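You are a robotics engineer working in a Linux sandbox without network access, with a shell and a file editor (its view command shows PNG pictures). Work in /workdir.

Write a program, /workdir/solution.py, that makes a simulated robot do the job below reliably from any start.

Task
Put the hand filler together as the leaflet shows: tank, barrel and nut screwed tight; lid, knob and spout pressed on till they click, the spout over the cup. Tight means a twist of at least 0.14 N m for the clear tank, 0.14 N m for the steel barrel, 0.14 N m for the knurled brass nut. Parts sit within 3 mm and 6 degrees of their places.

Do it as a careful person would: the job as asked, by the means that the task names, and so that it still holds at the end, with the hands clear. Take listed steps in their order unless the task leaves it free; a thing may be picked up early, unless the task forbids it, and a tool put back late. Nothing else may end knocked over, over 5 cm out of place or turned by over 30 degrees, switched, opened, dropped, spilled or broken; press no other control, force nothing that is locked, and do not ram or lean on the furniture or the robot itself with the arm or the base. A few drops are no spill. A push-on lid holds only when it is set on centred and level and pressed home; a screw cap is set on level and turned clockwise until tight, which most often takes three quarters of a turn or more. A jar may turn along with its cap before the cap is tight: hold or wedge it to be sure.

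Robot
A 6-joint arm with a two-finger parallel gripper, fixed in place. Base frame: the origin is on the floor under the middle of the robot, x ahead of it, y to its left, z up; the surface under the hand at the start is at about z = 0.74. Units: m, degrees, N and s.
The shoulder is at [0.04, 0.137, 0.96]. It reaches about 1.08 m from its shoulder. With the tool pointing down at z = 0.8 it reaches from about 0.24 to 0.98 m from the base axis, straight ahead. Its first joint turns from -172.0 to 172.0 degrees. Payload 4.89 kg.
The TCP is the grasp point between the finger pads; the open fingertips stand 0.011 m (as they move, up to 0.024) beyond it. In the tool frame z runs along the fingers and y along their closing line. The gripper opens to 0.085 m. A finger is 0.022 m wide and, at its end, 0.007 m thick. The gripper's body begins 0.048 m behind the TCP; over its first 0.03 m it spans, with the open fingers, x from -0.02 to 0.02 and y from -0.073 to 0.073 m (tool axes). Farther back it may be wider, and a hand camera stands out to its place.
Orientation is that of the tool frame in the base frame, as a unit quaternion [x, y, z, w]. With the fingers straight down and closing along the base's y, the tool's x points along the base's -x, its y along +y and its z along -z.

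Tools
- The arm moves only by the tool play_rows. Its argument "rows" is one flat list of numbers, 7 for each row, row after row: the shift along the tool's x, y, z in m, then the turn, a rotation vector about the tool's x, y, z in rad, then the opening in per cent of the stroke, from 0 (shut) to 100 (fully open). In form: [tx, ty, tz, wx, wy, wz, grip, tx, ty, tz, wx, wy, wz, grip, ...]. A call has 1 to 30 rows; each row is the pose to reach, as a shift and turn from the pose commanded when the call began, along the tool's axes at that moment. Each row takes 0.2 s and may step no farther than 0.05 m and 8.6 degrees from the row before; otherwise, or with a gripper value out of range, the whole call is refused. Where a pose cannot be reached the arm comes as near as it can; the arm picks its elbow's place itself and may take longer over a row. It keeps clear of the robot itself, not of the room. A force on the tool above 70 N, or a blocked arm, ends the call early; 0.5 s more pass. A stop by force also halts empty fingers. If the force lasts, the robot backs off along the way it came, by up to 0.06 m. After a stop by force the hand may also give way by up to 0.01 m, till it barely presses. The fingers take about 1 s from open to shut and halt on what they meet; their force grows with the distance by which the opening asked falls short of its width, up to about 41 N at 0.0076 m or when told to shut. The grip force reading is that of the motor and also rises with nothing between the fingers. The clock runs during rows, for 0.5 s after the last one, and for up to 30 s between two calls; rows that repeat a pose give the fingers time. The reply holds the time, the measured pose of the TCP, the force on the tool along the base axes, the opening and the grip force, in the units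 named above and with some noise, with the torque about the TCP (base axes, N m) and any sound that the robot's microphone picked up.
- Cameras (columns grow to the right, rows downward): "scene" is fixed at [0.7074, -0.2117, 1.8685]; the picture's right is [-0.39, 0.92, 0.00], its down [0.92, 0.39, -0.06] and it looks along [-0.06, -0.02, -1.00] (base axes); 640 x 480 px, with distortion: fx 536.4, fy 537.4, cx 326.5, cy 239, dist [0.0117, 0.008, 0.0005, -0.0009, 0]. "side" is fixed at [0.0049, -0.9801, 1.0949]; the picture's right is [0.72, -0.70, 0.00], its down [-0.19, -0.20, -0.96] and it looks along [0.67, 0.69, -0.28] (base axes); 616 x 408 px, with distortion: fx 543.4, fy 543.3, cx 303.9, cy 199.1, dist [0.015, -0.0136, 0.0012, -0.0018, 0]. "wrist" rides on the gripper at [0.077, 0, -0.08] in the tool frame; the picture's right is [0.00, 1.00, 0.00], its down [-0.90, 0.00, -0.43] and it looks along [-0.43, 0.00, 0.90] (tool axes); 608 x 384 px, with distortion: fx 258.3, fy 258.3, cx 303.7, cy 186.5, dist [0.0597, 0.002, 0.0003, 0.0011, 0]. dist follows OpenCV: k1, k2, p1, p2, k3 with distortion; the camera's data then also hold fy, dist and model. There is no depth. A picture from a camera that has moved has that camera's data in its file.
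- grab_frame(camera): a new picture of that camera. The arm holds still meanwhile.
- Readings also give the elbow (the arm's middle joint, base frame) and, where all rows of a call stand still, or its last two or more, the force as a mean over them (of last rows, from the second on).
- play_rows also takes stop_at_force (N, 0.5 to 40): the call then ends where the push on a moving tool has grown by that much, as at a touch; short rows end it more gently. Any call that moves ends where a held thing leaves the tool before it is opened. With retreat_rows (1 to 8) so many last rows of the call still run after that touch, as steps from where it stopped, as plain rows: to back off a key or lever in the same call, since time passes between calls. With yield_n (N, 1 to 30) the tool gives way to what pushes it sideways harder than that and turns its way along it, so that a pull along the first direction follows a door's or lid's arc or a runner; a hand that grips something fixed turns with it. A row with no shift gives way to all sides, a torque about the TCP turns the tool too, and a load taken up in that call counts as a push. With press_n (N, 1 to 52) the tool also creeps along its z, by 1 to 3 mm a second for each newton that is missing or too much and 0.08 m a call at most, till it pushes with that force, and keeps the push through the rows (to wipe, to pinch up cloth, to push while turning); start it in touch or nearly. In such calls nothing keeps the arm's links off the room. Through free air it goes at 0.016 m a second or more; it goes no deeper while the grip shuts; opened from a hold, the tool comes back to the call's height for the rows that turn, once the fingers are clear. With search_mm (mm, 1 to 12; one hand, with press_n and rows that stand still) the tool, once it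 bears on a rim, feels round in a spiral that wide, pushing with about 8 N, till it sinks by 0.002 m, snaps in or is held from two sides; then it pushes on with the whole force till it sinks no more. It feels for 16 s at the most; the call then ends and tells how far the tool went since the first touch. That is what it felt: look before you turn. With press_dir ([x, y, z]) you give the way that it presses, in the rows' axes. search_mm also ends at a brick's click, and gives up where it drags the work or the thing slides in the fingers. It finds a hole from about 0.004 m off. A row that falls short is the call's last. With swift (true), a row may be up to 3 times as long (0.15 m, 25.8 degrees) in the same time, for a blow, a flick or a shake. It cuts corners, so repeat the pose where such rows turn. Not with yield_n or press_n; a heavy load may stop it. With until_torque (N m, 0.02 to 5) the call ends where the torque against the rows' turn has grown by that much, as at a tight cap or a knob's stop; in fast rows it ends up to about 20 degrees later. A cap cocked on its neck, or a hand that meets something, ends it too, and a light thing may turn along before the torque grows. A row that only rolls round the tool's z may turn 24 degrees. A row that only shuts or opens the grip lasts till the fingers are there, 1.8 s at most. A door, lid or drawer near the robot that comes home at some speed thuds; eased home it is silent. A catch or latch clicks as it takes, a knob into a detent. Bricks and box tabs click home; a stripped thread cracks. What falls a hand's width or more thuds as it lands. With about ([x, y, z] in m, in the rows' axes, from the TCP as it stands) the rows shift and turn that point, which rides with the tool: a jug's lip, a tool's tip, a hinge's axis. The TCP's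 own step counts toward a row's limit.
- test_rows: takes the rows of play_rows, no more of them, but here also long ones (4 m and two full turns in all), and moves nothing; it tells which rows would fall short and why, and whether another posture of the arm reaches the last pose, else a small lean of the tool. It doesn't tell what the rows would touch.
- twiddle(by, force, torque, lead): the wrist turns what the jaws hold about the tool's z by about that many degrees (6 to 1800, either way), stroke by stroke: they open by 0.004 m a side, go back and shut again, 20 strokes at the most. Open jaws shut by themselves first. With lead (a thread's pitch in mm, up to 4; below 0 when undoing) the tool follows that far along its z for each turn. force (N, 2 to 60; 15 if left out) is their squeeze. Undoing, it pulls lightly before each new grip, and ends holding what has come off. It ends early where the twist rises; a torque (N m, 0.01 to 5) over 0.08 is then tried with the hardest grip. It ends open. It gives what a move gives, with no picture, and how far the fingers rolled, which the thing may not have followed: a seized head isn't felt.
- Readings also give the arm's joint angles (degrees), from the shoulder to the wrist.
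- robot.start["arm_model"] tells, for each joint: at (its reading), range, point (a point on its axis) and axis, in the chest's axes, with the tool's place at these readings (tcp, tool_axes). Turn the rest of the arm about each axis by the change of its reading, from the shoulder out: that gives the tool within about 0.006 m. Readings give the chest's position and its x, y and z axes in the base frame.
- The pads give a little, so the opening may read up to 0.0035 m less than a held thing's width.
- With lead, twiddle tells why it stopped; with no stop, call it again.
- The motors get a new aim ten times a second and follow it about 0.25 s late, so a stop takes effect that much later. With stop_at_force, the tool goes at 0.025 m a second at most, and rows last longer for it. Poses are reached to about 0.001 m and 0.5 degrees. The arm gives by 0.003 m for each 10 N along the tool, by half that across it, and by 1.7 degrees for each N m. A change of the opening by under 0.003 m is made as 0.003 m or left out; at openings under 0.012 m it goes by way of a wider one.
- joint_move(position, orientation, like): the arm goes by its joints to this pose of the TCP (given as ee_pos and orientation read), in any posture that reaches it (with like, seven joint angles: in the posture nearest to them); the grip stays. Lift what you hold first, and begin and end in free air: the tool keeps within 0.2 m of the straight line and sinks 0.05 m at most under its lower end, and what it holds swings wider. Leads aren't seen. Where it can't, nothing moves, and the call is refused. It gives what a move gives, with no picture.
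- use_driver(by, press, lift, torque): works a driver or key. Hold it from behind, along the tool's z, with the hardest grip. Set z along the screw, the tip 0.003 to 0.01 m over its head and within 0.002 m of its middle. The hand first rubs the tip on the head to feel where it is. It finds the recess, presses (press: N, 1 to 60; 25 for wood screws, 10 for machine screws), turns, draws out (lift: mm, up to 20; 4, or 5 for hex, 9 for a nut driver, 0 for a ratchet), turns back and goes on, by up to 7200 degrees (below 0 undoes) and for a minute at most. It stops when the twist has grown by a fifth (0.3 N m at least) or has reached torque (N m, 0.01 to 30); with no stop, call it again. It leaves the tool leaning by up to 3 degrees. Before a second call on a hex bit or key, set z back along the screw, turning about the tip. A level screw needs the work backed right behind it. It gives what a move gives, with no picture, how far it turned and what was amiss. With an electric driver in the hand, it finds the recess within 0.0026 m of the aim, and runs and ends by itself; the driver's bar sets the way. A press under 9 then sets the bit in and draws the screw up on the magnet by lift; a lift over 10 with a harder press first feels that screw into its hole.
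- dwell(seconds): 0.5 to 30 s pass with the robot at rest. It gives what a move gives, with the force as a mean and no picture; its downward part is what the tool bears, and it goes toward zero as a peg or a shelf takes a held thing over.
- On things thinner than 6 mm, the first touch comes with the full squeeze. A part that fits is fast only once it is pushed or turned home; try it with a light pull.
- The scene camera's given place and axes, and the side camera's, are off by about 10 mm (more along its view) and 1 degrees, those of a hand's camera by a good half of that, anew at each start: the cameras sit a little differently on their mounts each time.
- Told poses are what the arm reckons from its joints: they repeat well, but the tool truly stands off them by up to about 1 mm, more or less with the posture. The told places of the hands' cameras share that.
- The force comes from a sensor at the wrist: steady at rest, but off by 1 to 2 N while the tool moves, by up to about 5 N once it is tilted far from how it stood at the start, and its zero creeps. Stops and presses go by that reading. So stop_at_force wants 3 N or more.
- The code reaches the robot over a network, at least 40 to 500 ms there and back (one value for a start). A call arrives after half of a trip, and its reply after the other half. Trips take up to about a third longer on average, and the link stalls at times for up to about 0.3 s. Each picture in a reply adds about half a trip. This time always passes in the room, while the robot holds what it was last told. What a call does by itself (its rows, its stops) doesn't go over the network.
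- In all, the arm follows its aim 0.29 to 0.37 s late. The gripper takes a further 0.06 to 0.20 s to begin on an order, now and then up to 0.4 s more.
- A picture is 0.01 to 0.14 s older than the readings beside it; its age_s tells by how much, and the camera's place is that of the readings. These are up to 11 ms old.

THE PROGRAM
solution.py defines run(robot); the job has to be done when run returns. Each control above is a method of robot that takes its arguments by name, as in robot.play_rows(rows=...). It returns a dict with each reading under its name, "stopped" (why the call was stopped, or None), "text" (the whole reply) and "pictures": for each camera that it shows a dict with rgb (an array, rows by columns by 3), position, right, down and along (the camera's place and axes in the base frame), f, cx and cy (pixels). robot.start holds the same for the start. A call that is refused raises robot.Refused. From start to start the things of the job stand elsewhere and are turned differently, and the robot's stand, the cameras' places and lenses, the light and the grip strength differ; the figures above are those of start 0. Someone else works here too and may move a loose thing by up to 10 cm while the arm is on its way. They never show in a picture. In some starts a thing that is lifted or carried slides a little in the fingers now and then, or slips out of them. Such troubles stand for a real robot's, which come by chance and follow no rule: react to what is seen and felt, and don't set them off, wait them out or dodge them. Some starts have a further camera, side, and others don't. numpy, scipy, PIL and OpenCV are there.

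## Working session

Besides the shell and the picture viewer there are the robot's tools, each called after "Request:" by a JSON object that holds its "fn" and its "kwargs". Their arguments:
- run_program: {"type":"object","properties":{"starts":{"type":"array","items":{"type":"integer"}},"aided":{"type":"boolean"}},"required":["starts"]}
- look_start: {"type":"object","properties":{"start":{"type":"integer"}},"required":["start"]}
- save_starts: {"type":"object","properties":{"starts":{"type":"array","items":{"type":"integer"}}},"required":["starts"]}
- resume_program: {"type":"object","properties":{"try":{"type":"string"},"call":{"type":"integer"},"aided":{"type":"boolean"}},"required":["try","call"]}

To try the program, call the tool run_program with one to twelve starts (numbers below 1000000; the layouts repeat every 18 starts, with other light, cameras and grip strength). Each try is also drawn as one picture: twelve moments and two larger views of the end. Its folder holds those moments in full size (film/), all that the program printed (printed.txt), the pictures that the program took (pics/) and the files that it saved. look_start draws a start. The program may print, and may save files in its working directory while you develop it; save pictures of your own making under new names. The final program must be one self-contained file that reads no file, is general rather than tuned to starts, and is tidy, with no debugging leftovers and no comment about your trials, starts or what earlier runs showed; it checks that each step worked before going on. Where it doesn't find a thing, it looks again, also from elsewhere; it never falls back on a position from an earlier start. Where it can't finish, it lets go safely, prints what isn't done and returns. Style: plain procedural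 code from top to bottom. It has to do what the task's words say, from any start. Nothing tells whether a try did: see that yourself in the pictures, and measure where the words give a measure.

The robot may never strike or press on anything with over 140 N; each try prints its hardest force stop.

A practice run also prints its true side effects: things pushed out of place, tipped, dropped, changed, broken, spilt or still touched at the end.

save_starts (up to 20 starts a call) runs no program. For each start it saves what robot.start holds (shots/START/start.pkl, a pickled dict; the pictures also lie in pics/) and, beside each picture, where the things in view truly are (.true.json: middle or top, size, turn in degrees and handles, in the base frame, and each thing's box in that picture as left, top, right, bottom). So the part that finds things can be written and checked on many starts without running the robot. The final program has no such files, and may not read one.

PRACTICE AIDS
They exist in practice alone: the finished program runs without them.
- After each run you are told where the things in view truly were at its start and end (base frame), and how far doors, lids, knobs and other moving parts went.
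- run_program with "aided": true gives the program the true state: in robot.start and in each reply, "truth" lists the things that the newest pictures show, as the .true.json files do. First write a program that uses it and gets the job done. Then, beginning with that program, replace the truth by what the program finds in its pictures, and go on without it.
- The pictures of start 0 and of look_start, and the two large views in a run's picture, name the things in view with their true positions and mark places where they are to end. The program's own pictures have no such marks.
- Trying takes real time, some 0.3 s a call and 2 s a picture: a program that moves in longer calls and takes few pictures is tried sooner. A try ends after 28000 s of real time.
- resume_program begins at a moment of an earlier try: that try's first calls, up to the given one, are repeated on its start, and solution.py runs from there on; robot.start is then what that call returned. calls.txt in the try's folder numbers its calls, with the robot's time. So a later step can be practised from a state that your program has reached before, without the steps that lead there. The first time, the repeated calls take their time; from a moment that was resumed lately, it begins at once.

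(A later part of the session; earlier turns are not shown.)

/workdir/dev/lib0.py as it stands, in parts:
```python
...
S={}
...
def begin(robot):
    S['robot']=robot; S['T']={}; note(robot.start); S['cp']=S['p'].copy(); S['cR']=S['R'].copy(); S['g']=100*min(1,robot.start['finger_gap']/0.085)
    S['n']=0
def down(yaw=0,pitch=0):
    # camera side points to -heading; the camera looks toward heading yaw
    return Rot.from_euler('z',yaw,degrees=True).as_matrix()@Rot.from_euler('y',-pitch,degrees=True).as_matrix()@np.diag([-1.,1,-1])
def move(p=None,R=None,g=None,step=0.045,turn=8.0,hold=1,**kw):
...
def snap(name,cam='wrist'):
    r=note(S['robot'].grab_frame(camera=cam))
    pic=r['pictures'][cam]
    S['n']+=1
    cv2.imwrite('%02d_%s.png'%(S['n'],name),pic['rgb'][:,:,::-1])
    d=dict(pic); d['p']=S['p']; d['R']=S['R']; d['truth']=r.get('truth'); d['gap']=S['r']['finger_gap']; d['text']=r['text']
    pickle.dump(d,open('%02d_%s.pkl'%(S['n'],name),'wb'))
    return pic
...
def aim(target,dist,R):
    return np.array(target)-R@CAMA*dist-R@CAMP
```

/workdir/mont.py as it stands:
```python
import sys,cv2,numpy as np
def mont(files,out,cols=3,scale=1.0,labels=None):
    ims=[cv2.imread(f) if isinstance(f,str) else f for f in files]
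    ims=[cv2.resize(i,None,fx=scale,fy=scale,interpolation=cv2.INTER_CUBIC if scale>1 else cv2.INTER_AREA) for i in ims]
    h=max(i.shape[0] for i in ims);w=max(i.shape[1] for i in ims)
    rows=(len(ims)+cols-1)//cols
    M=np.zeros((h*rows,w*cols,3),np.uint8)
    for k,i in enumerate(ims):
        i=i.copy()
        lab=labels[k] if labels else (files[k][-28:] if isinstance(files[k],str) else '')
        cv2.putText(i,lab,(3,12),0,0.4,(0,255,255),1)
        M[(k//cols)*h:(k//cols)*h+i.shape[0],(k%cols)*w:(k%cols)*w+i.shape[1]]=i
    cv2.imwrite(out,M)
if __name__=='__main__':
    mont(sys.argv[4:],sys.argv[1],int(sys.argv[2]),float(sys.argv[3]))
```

View /workdir/v/a.png

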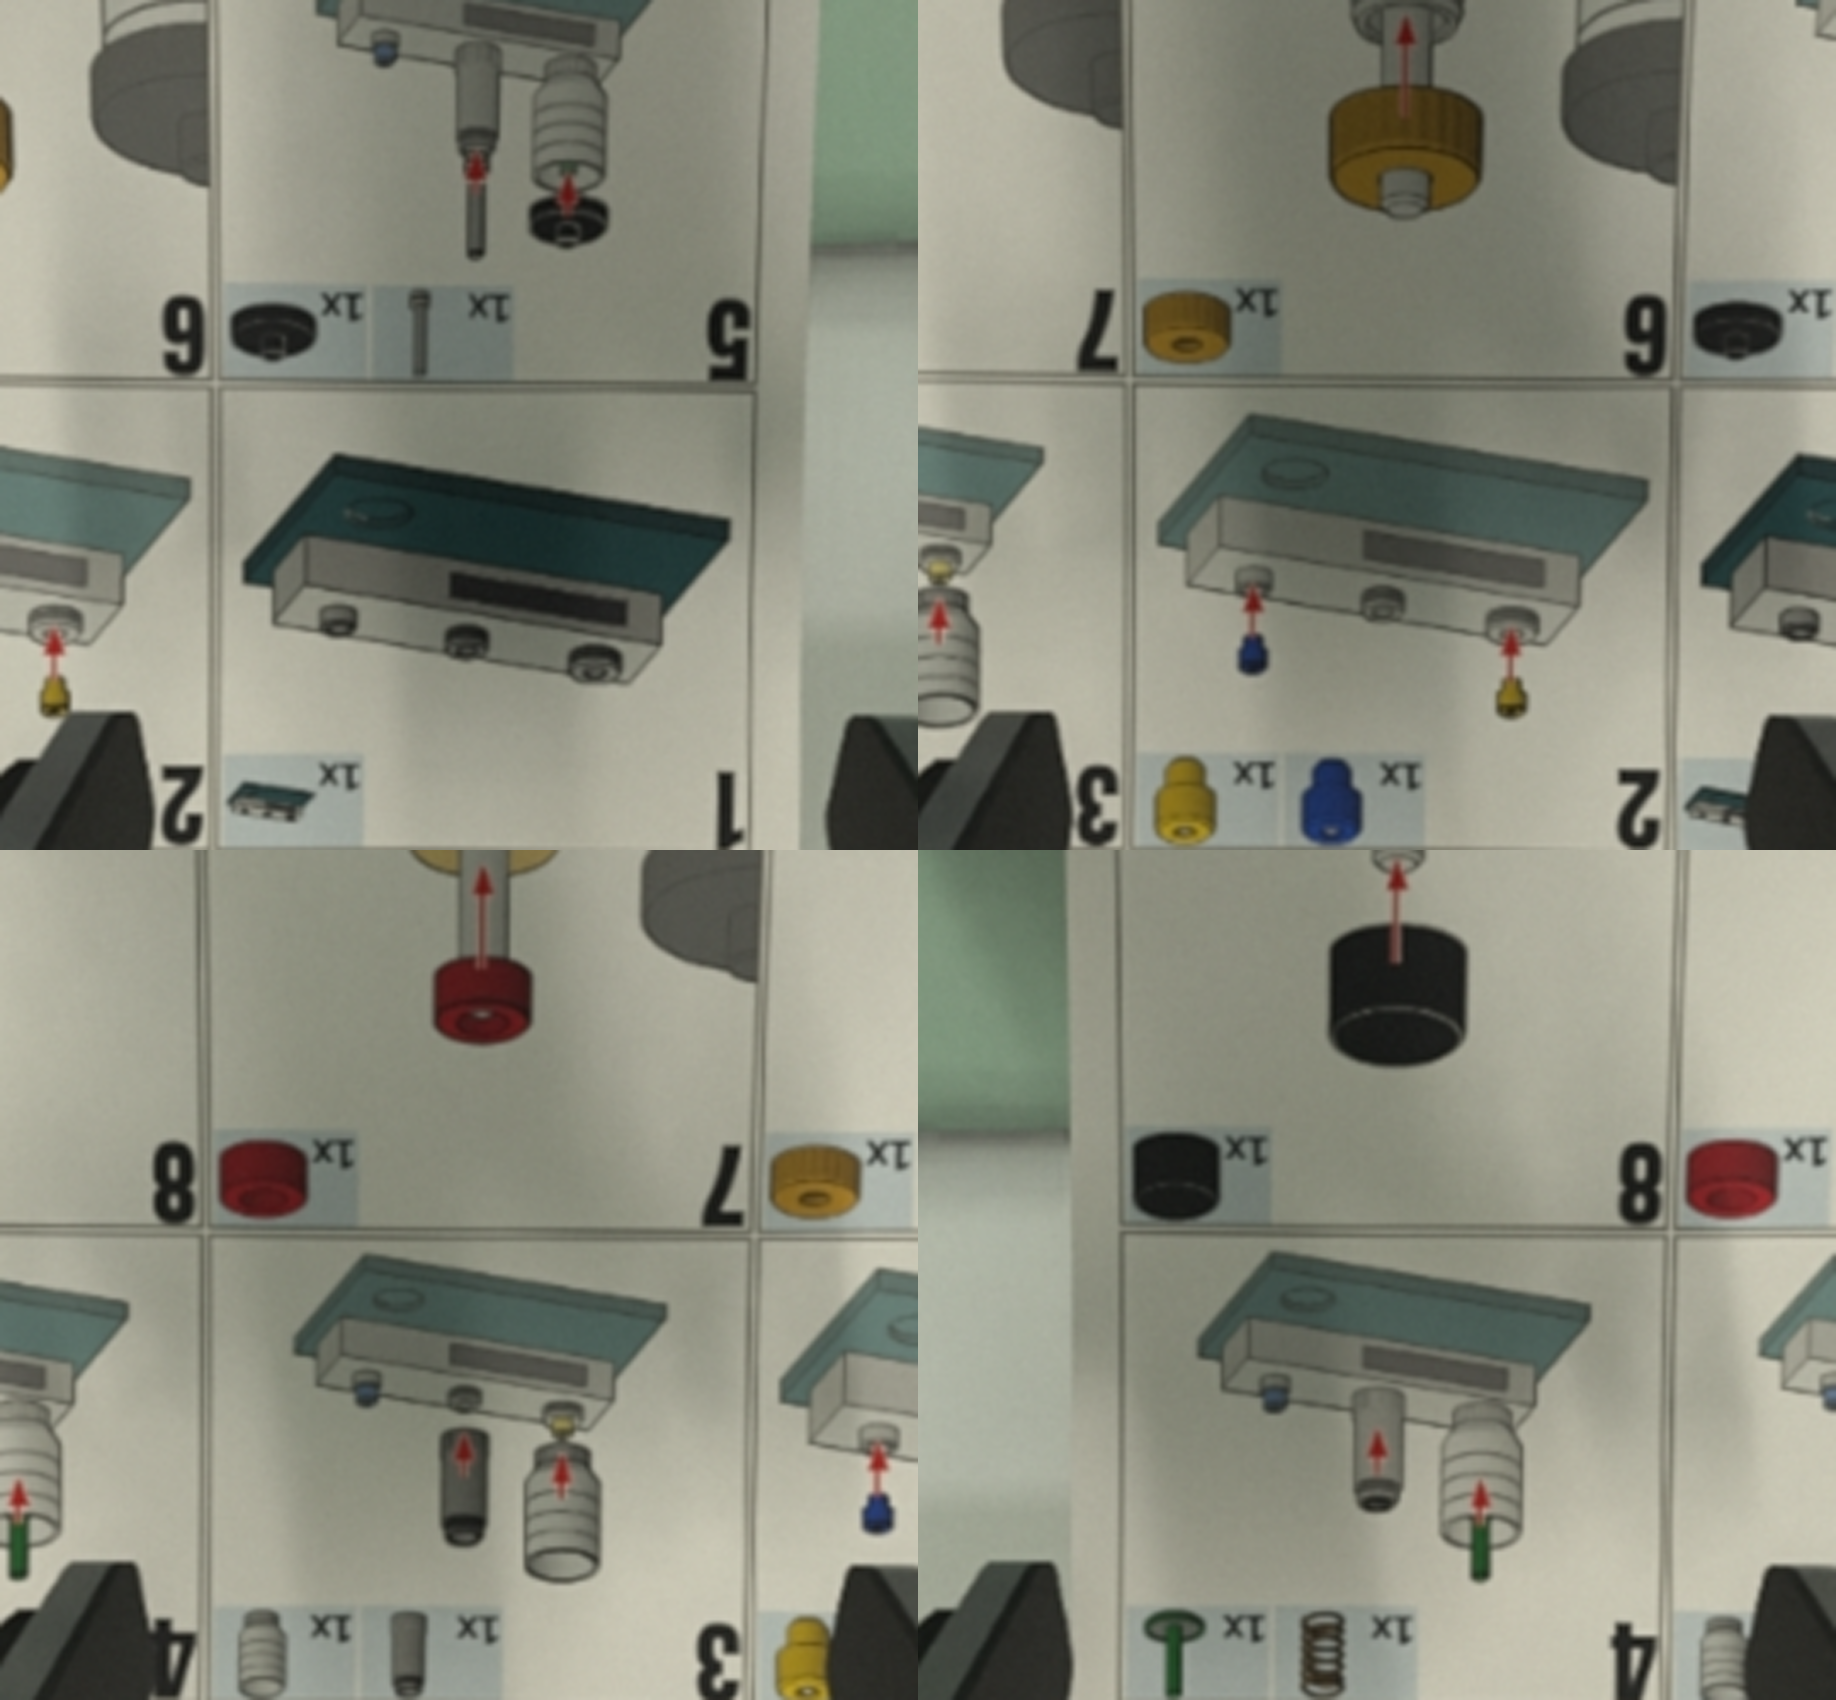

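View /workdir/v/b.png

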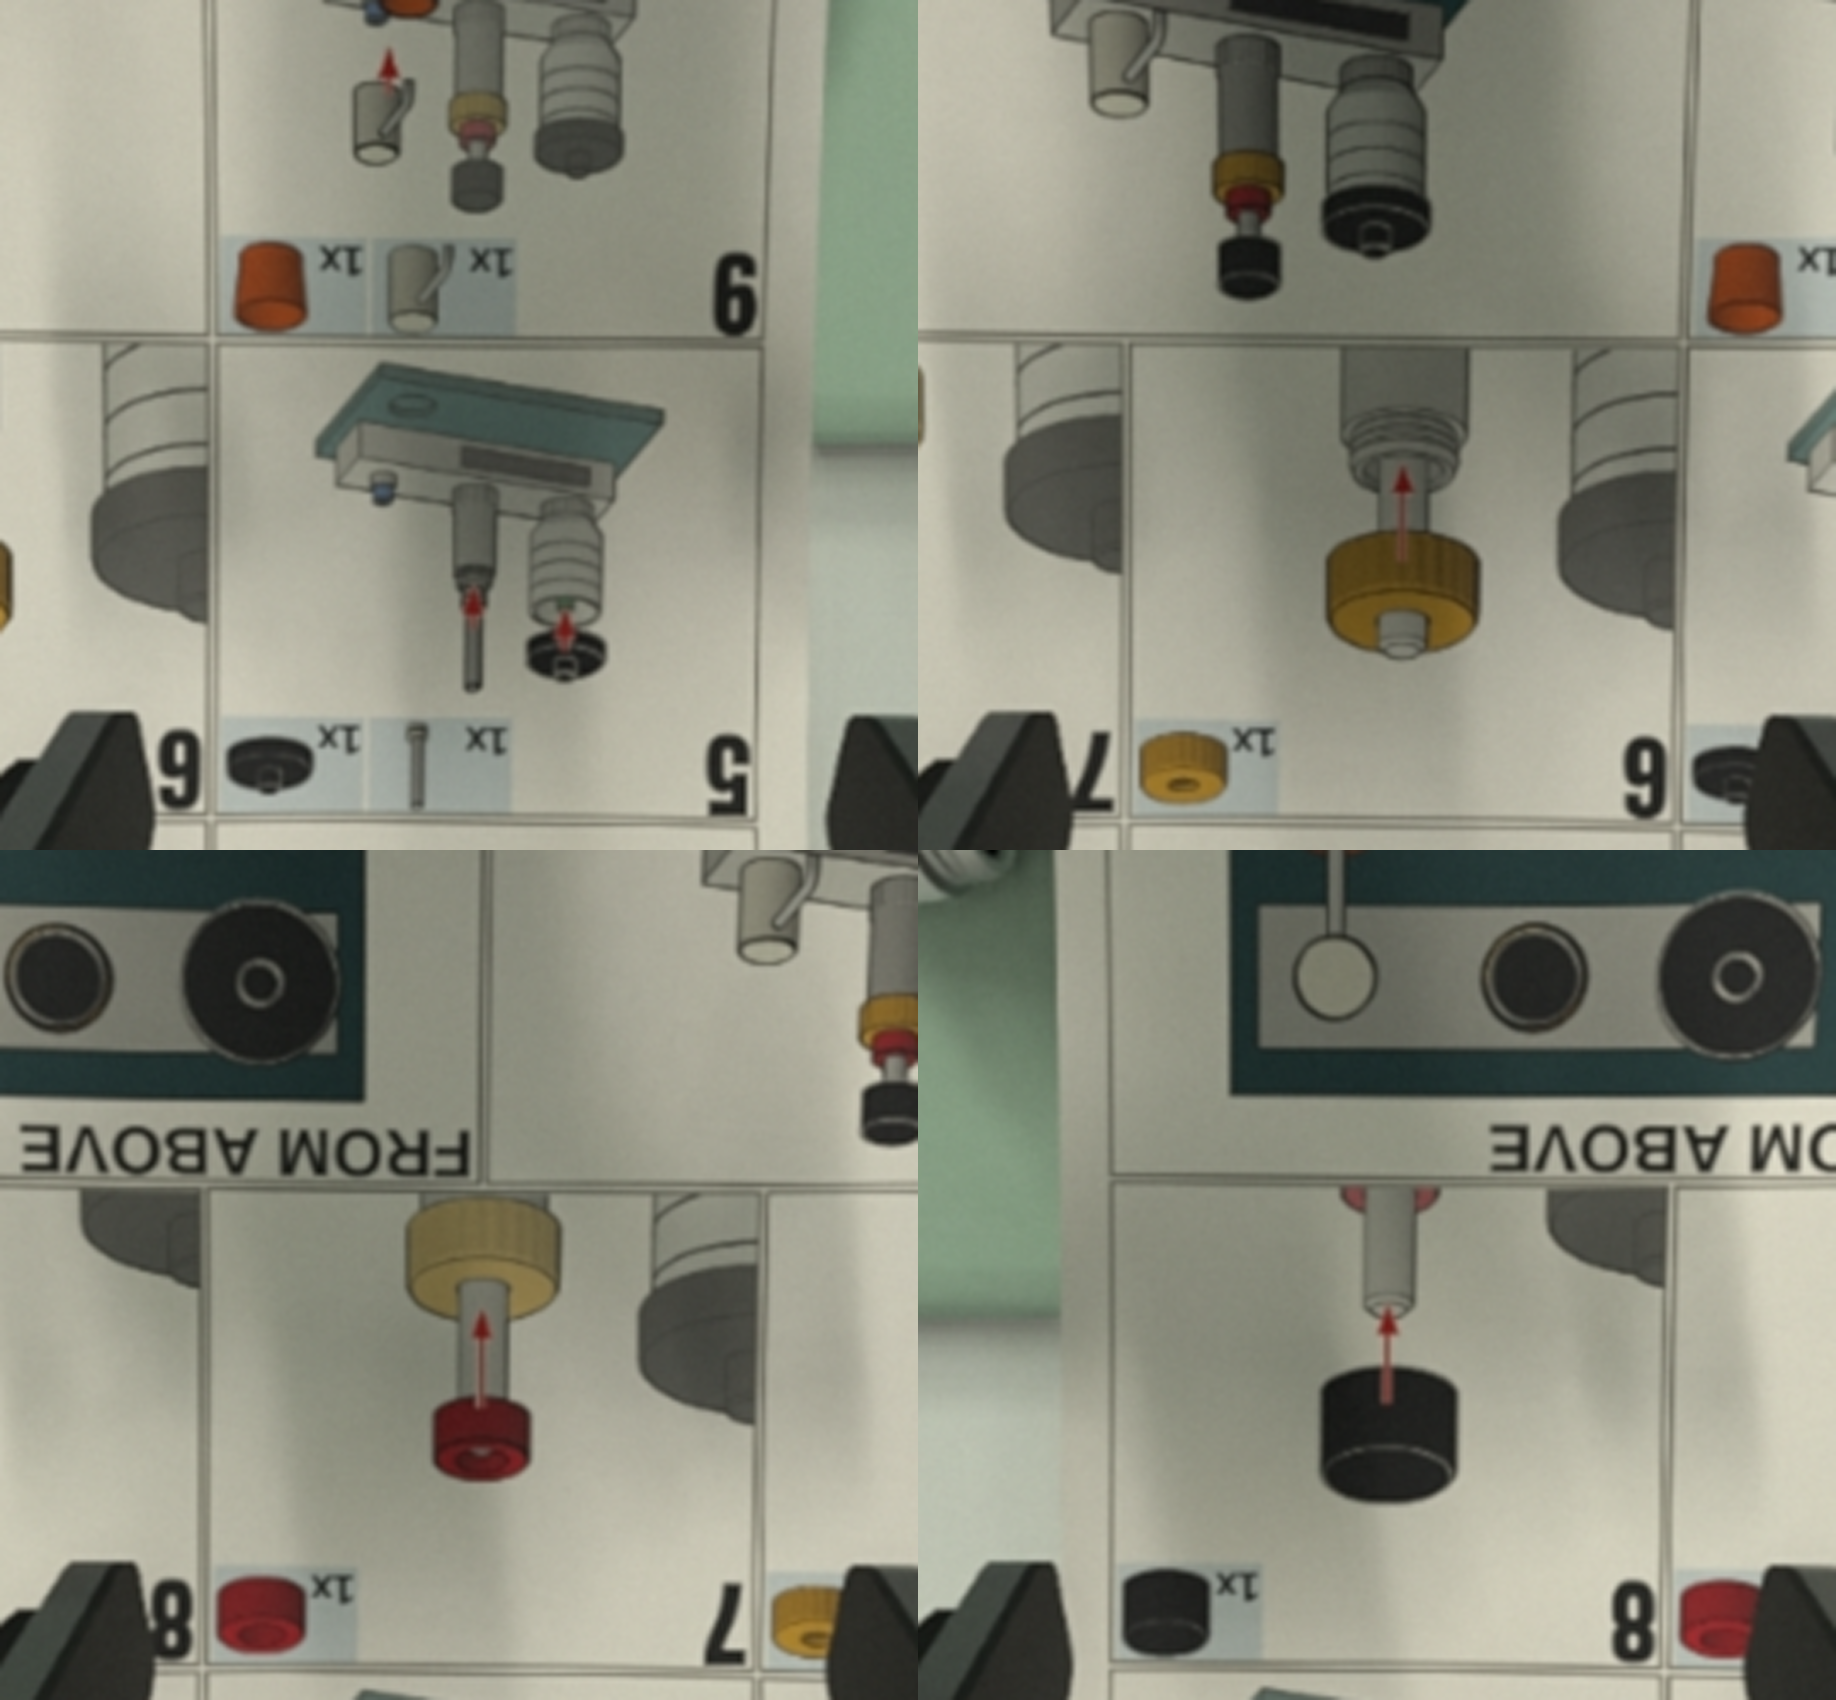

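View /workdir/v/c.png

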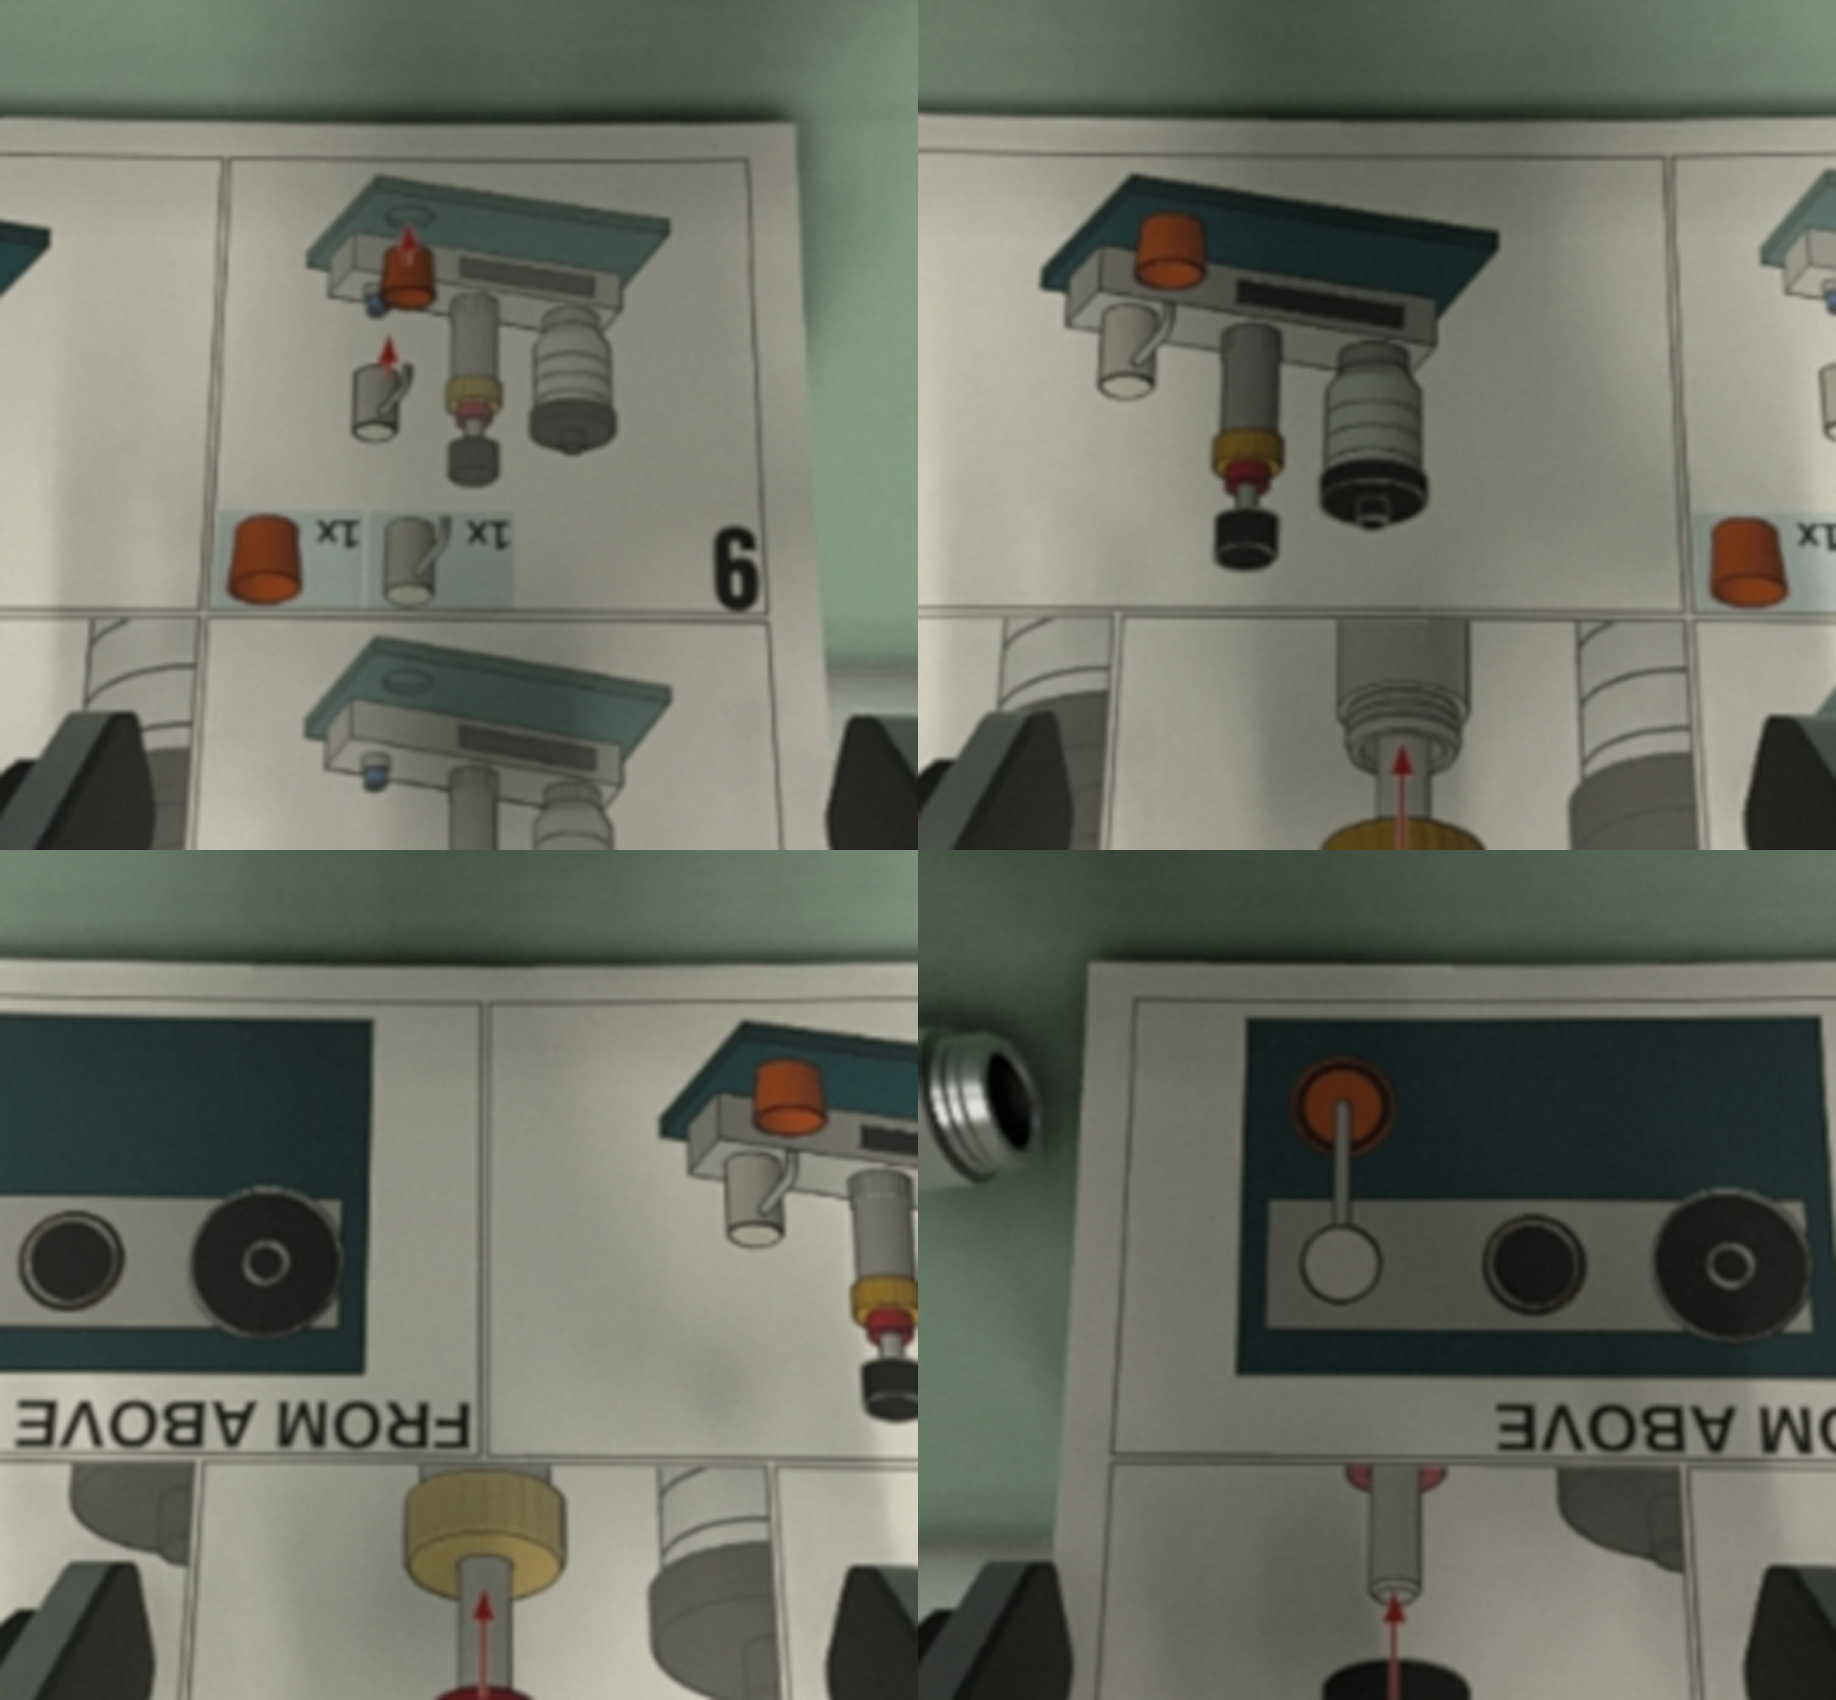

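```bash
cd /workdir; cat dev/lib0.py > solution.py; cat >> solution.py <<'E'
def run(robot):
    begin(robot)
    T=S['T']
    f=T['filler foot']; c=np.array(f['centre']); a=np.radians(f['yaw']); ex=np.array([np.cos(a),np.sin(a),0]); ey=np.array([-np.sin(a),np.cos(a),0])
    def go(p,R):
        move([S['cp'][0],S['cp'][1],max(S['cp'][2],0.90)])
        move([p[0],p[1],max(p[2],0.90)],R); move(p,R,hold=2)
    for yaw in (0,90,-90):
        R=down(yaw,-25.5); go(aim(c+[0,0,0.02],0.24,R),R); snap('foot')
    for k in (-0.07,0,0.07):
        for pit in (-25.5,20):
            R=down(60,pit); go(aim(c+ex*k+ey*0.025+[0,0,0.02],0.15,R),R); snap('port')
    for n in ['yellow valve','blue valve','green strainer','brass spring','piston','red stop ring','orange drip cup','clear tank','black tank lid','steel barrel','knurled brass nut','black palm knob','white spout']:
        t=T[n]; q=np.array(t['centre'])
        yaw=np.degrees(np.arctan2(q[1],q[0]))
        for pit,dy in ((-25.5,0),(25,0),(25,60)):
            R=down(yaw+dy,pit); p=aim(q,0.14,R)
            while p[2]<max(t['foot_top_z'][1],0.78)+0.03: p=p-R@CAMA*0.005
            if dy==0 and pit<0: go(p,R)
            else: move(S['cp']+[0,0,0.03]); move(p+[0,0,0.03],R); move(p,R,hold=2)
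            snap(n.replace(' ','_'))
    move(S['cp']+[0,0,0.1])
E
```

```text
(no output)
```

Request:
{"fn": "run_program", "kwargs": {"starts": [4], "aided": true}}

```text
start 4: the program ran to its end; ended at 257 s after 193 calls; force stops 0; side effects: none; picture: runs/004_start4/film.png
truly, at the start (base frame, m): filler foot middle [0.642, -0.316, 0.766], turned 175.0 degrees; yellow valve middle [0.513, 0.159, 0.755], turned 27.0 degrees; blue valve middle [0.406, -0.559, 0.749], turned -69.0 degrees; green strainer middle [0.741, 0.045, 0.776], turned -49.0 degrees; brass spring middle [0.699, -0.673, 0.761], turned -122.0 degrees; piston middle [0.724, -0.57, 0.789], turned -91.0 degrees; red stop ring middle [0.683, -0.623, 0.752], turned -108.0 degrees; orange drip cup middle [0.594, -0.114, 0.758], turned 173.0 degrees; clear tank middle [0.705, 0.131, 0.772], turned -133.0 degrees; black tank lid middle [0.572, 0.127, 0.759], turned -78.0 degrees; steel barrel middle [0.68, -0.462, 0.762], turned 160.0 degrees; knurled brass nut middle [0.345, -0.542, 0.748], turned 140.0 degrees; black palm knob middle [0.474, -0.714, 0.751], turned 42.0 degrees; white spout middle [0.572, -0.572, 0.756], turned 137.0 degrees; filler fittings board middle [0.639, -0.568, 0.755], turned -91.0 degrees
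truly, at the end (base frame, m): filler foot middle [0.642, -0.316, 0.766], turned 175.0 degrees; yellow valve middle [0.513, 0.159, 0.755], turned 27.0 degrees; blue valve middle [0.406, -0.559, 0.749], turned -69.0 degrees; green strainer middle [0.741, 0.045, 0.776], turned -49.0 degrees; brass spring middle [0.699, -0.673, 0.761], turned -122.0 degrees; piston middle [0.724, -0.57, 0.789], turned -91.0 degrees; red stop ring middle [0.683, -0.623, 0.752], turned -108.0 degrees; orange drip cup middle [0.594, -0.114, 0.758], turned 173.0 degrees; clear tank middle [0.705, 0.131, 0.772], turned -133.0 degrees; black tank lid middle [0.572, 0.127, 0.759], turned -78.0 degrees; steel barrel middle [0.68, -0.462, 0.762], turned 160.0 degrees; knurled brass nut middle [0.345, -0.542, 0.748], turned 140.0 degrees; black palm knob middle [0.474, -0.714, 0.751], turned 42.0 degrees; white spout middle [0.572, -0.572, 0.756], turned 137.0 degrees; filler fittings board middle [0.639, -0.568, 0.755], turned -91.0 degrees; hand filler leaflet middle [0.92, -0.214, 0.873], turned -94.0 degrees
```

```bash
cd /workdir; python3 - <<'E'
import cv2,glob
from mont import mont
fs=sorted(glob.glob('runs/004_start4/[0-9]*.png'))
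mont(fs[:9],'v/a.png',3,1)
ims=[cv2.imread(f)[96:276,214:394] for f in fs[9:]]
mont(ims[:21],'v/b.png',6,1.75); mont(ims[21:],'v/c.png',6,1.75)
E
```

```text
(no output)
```

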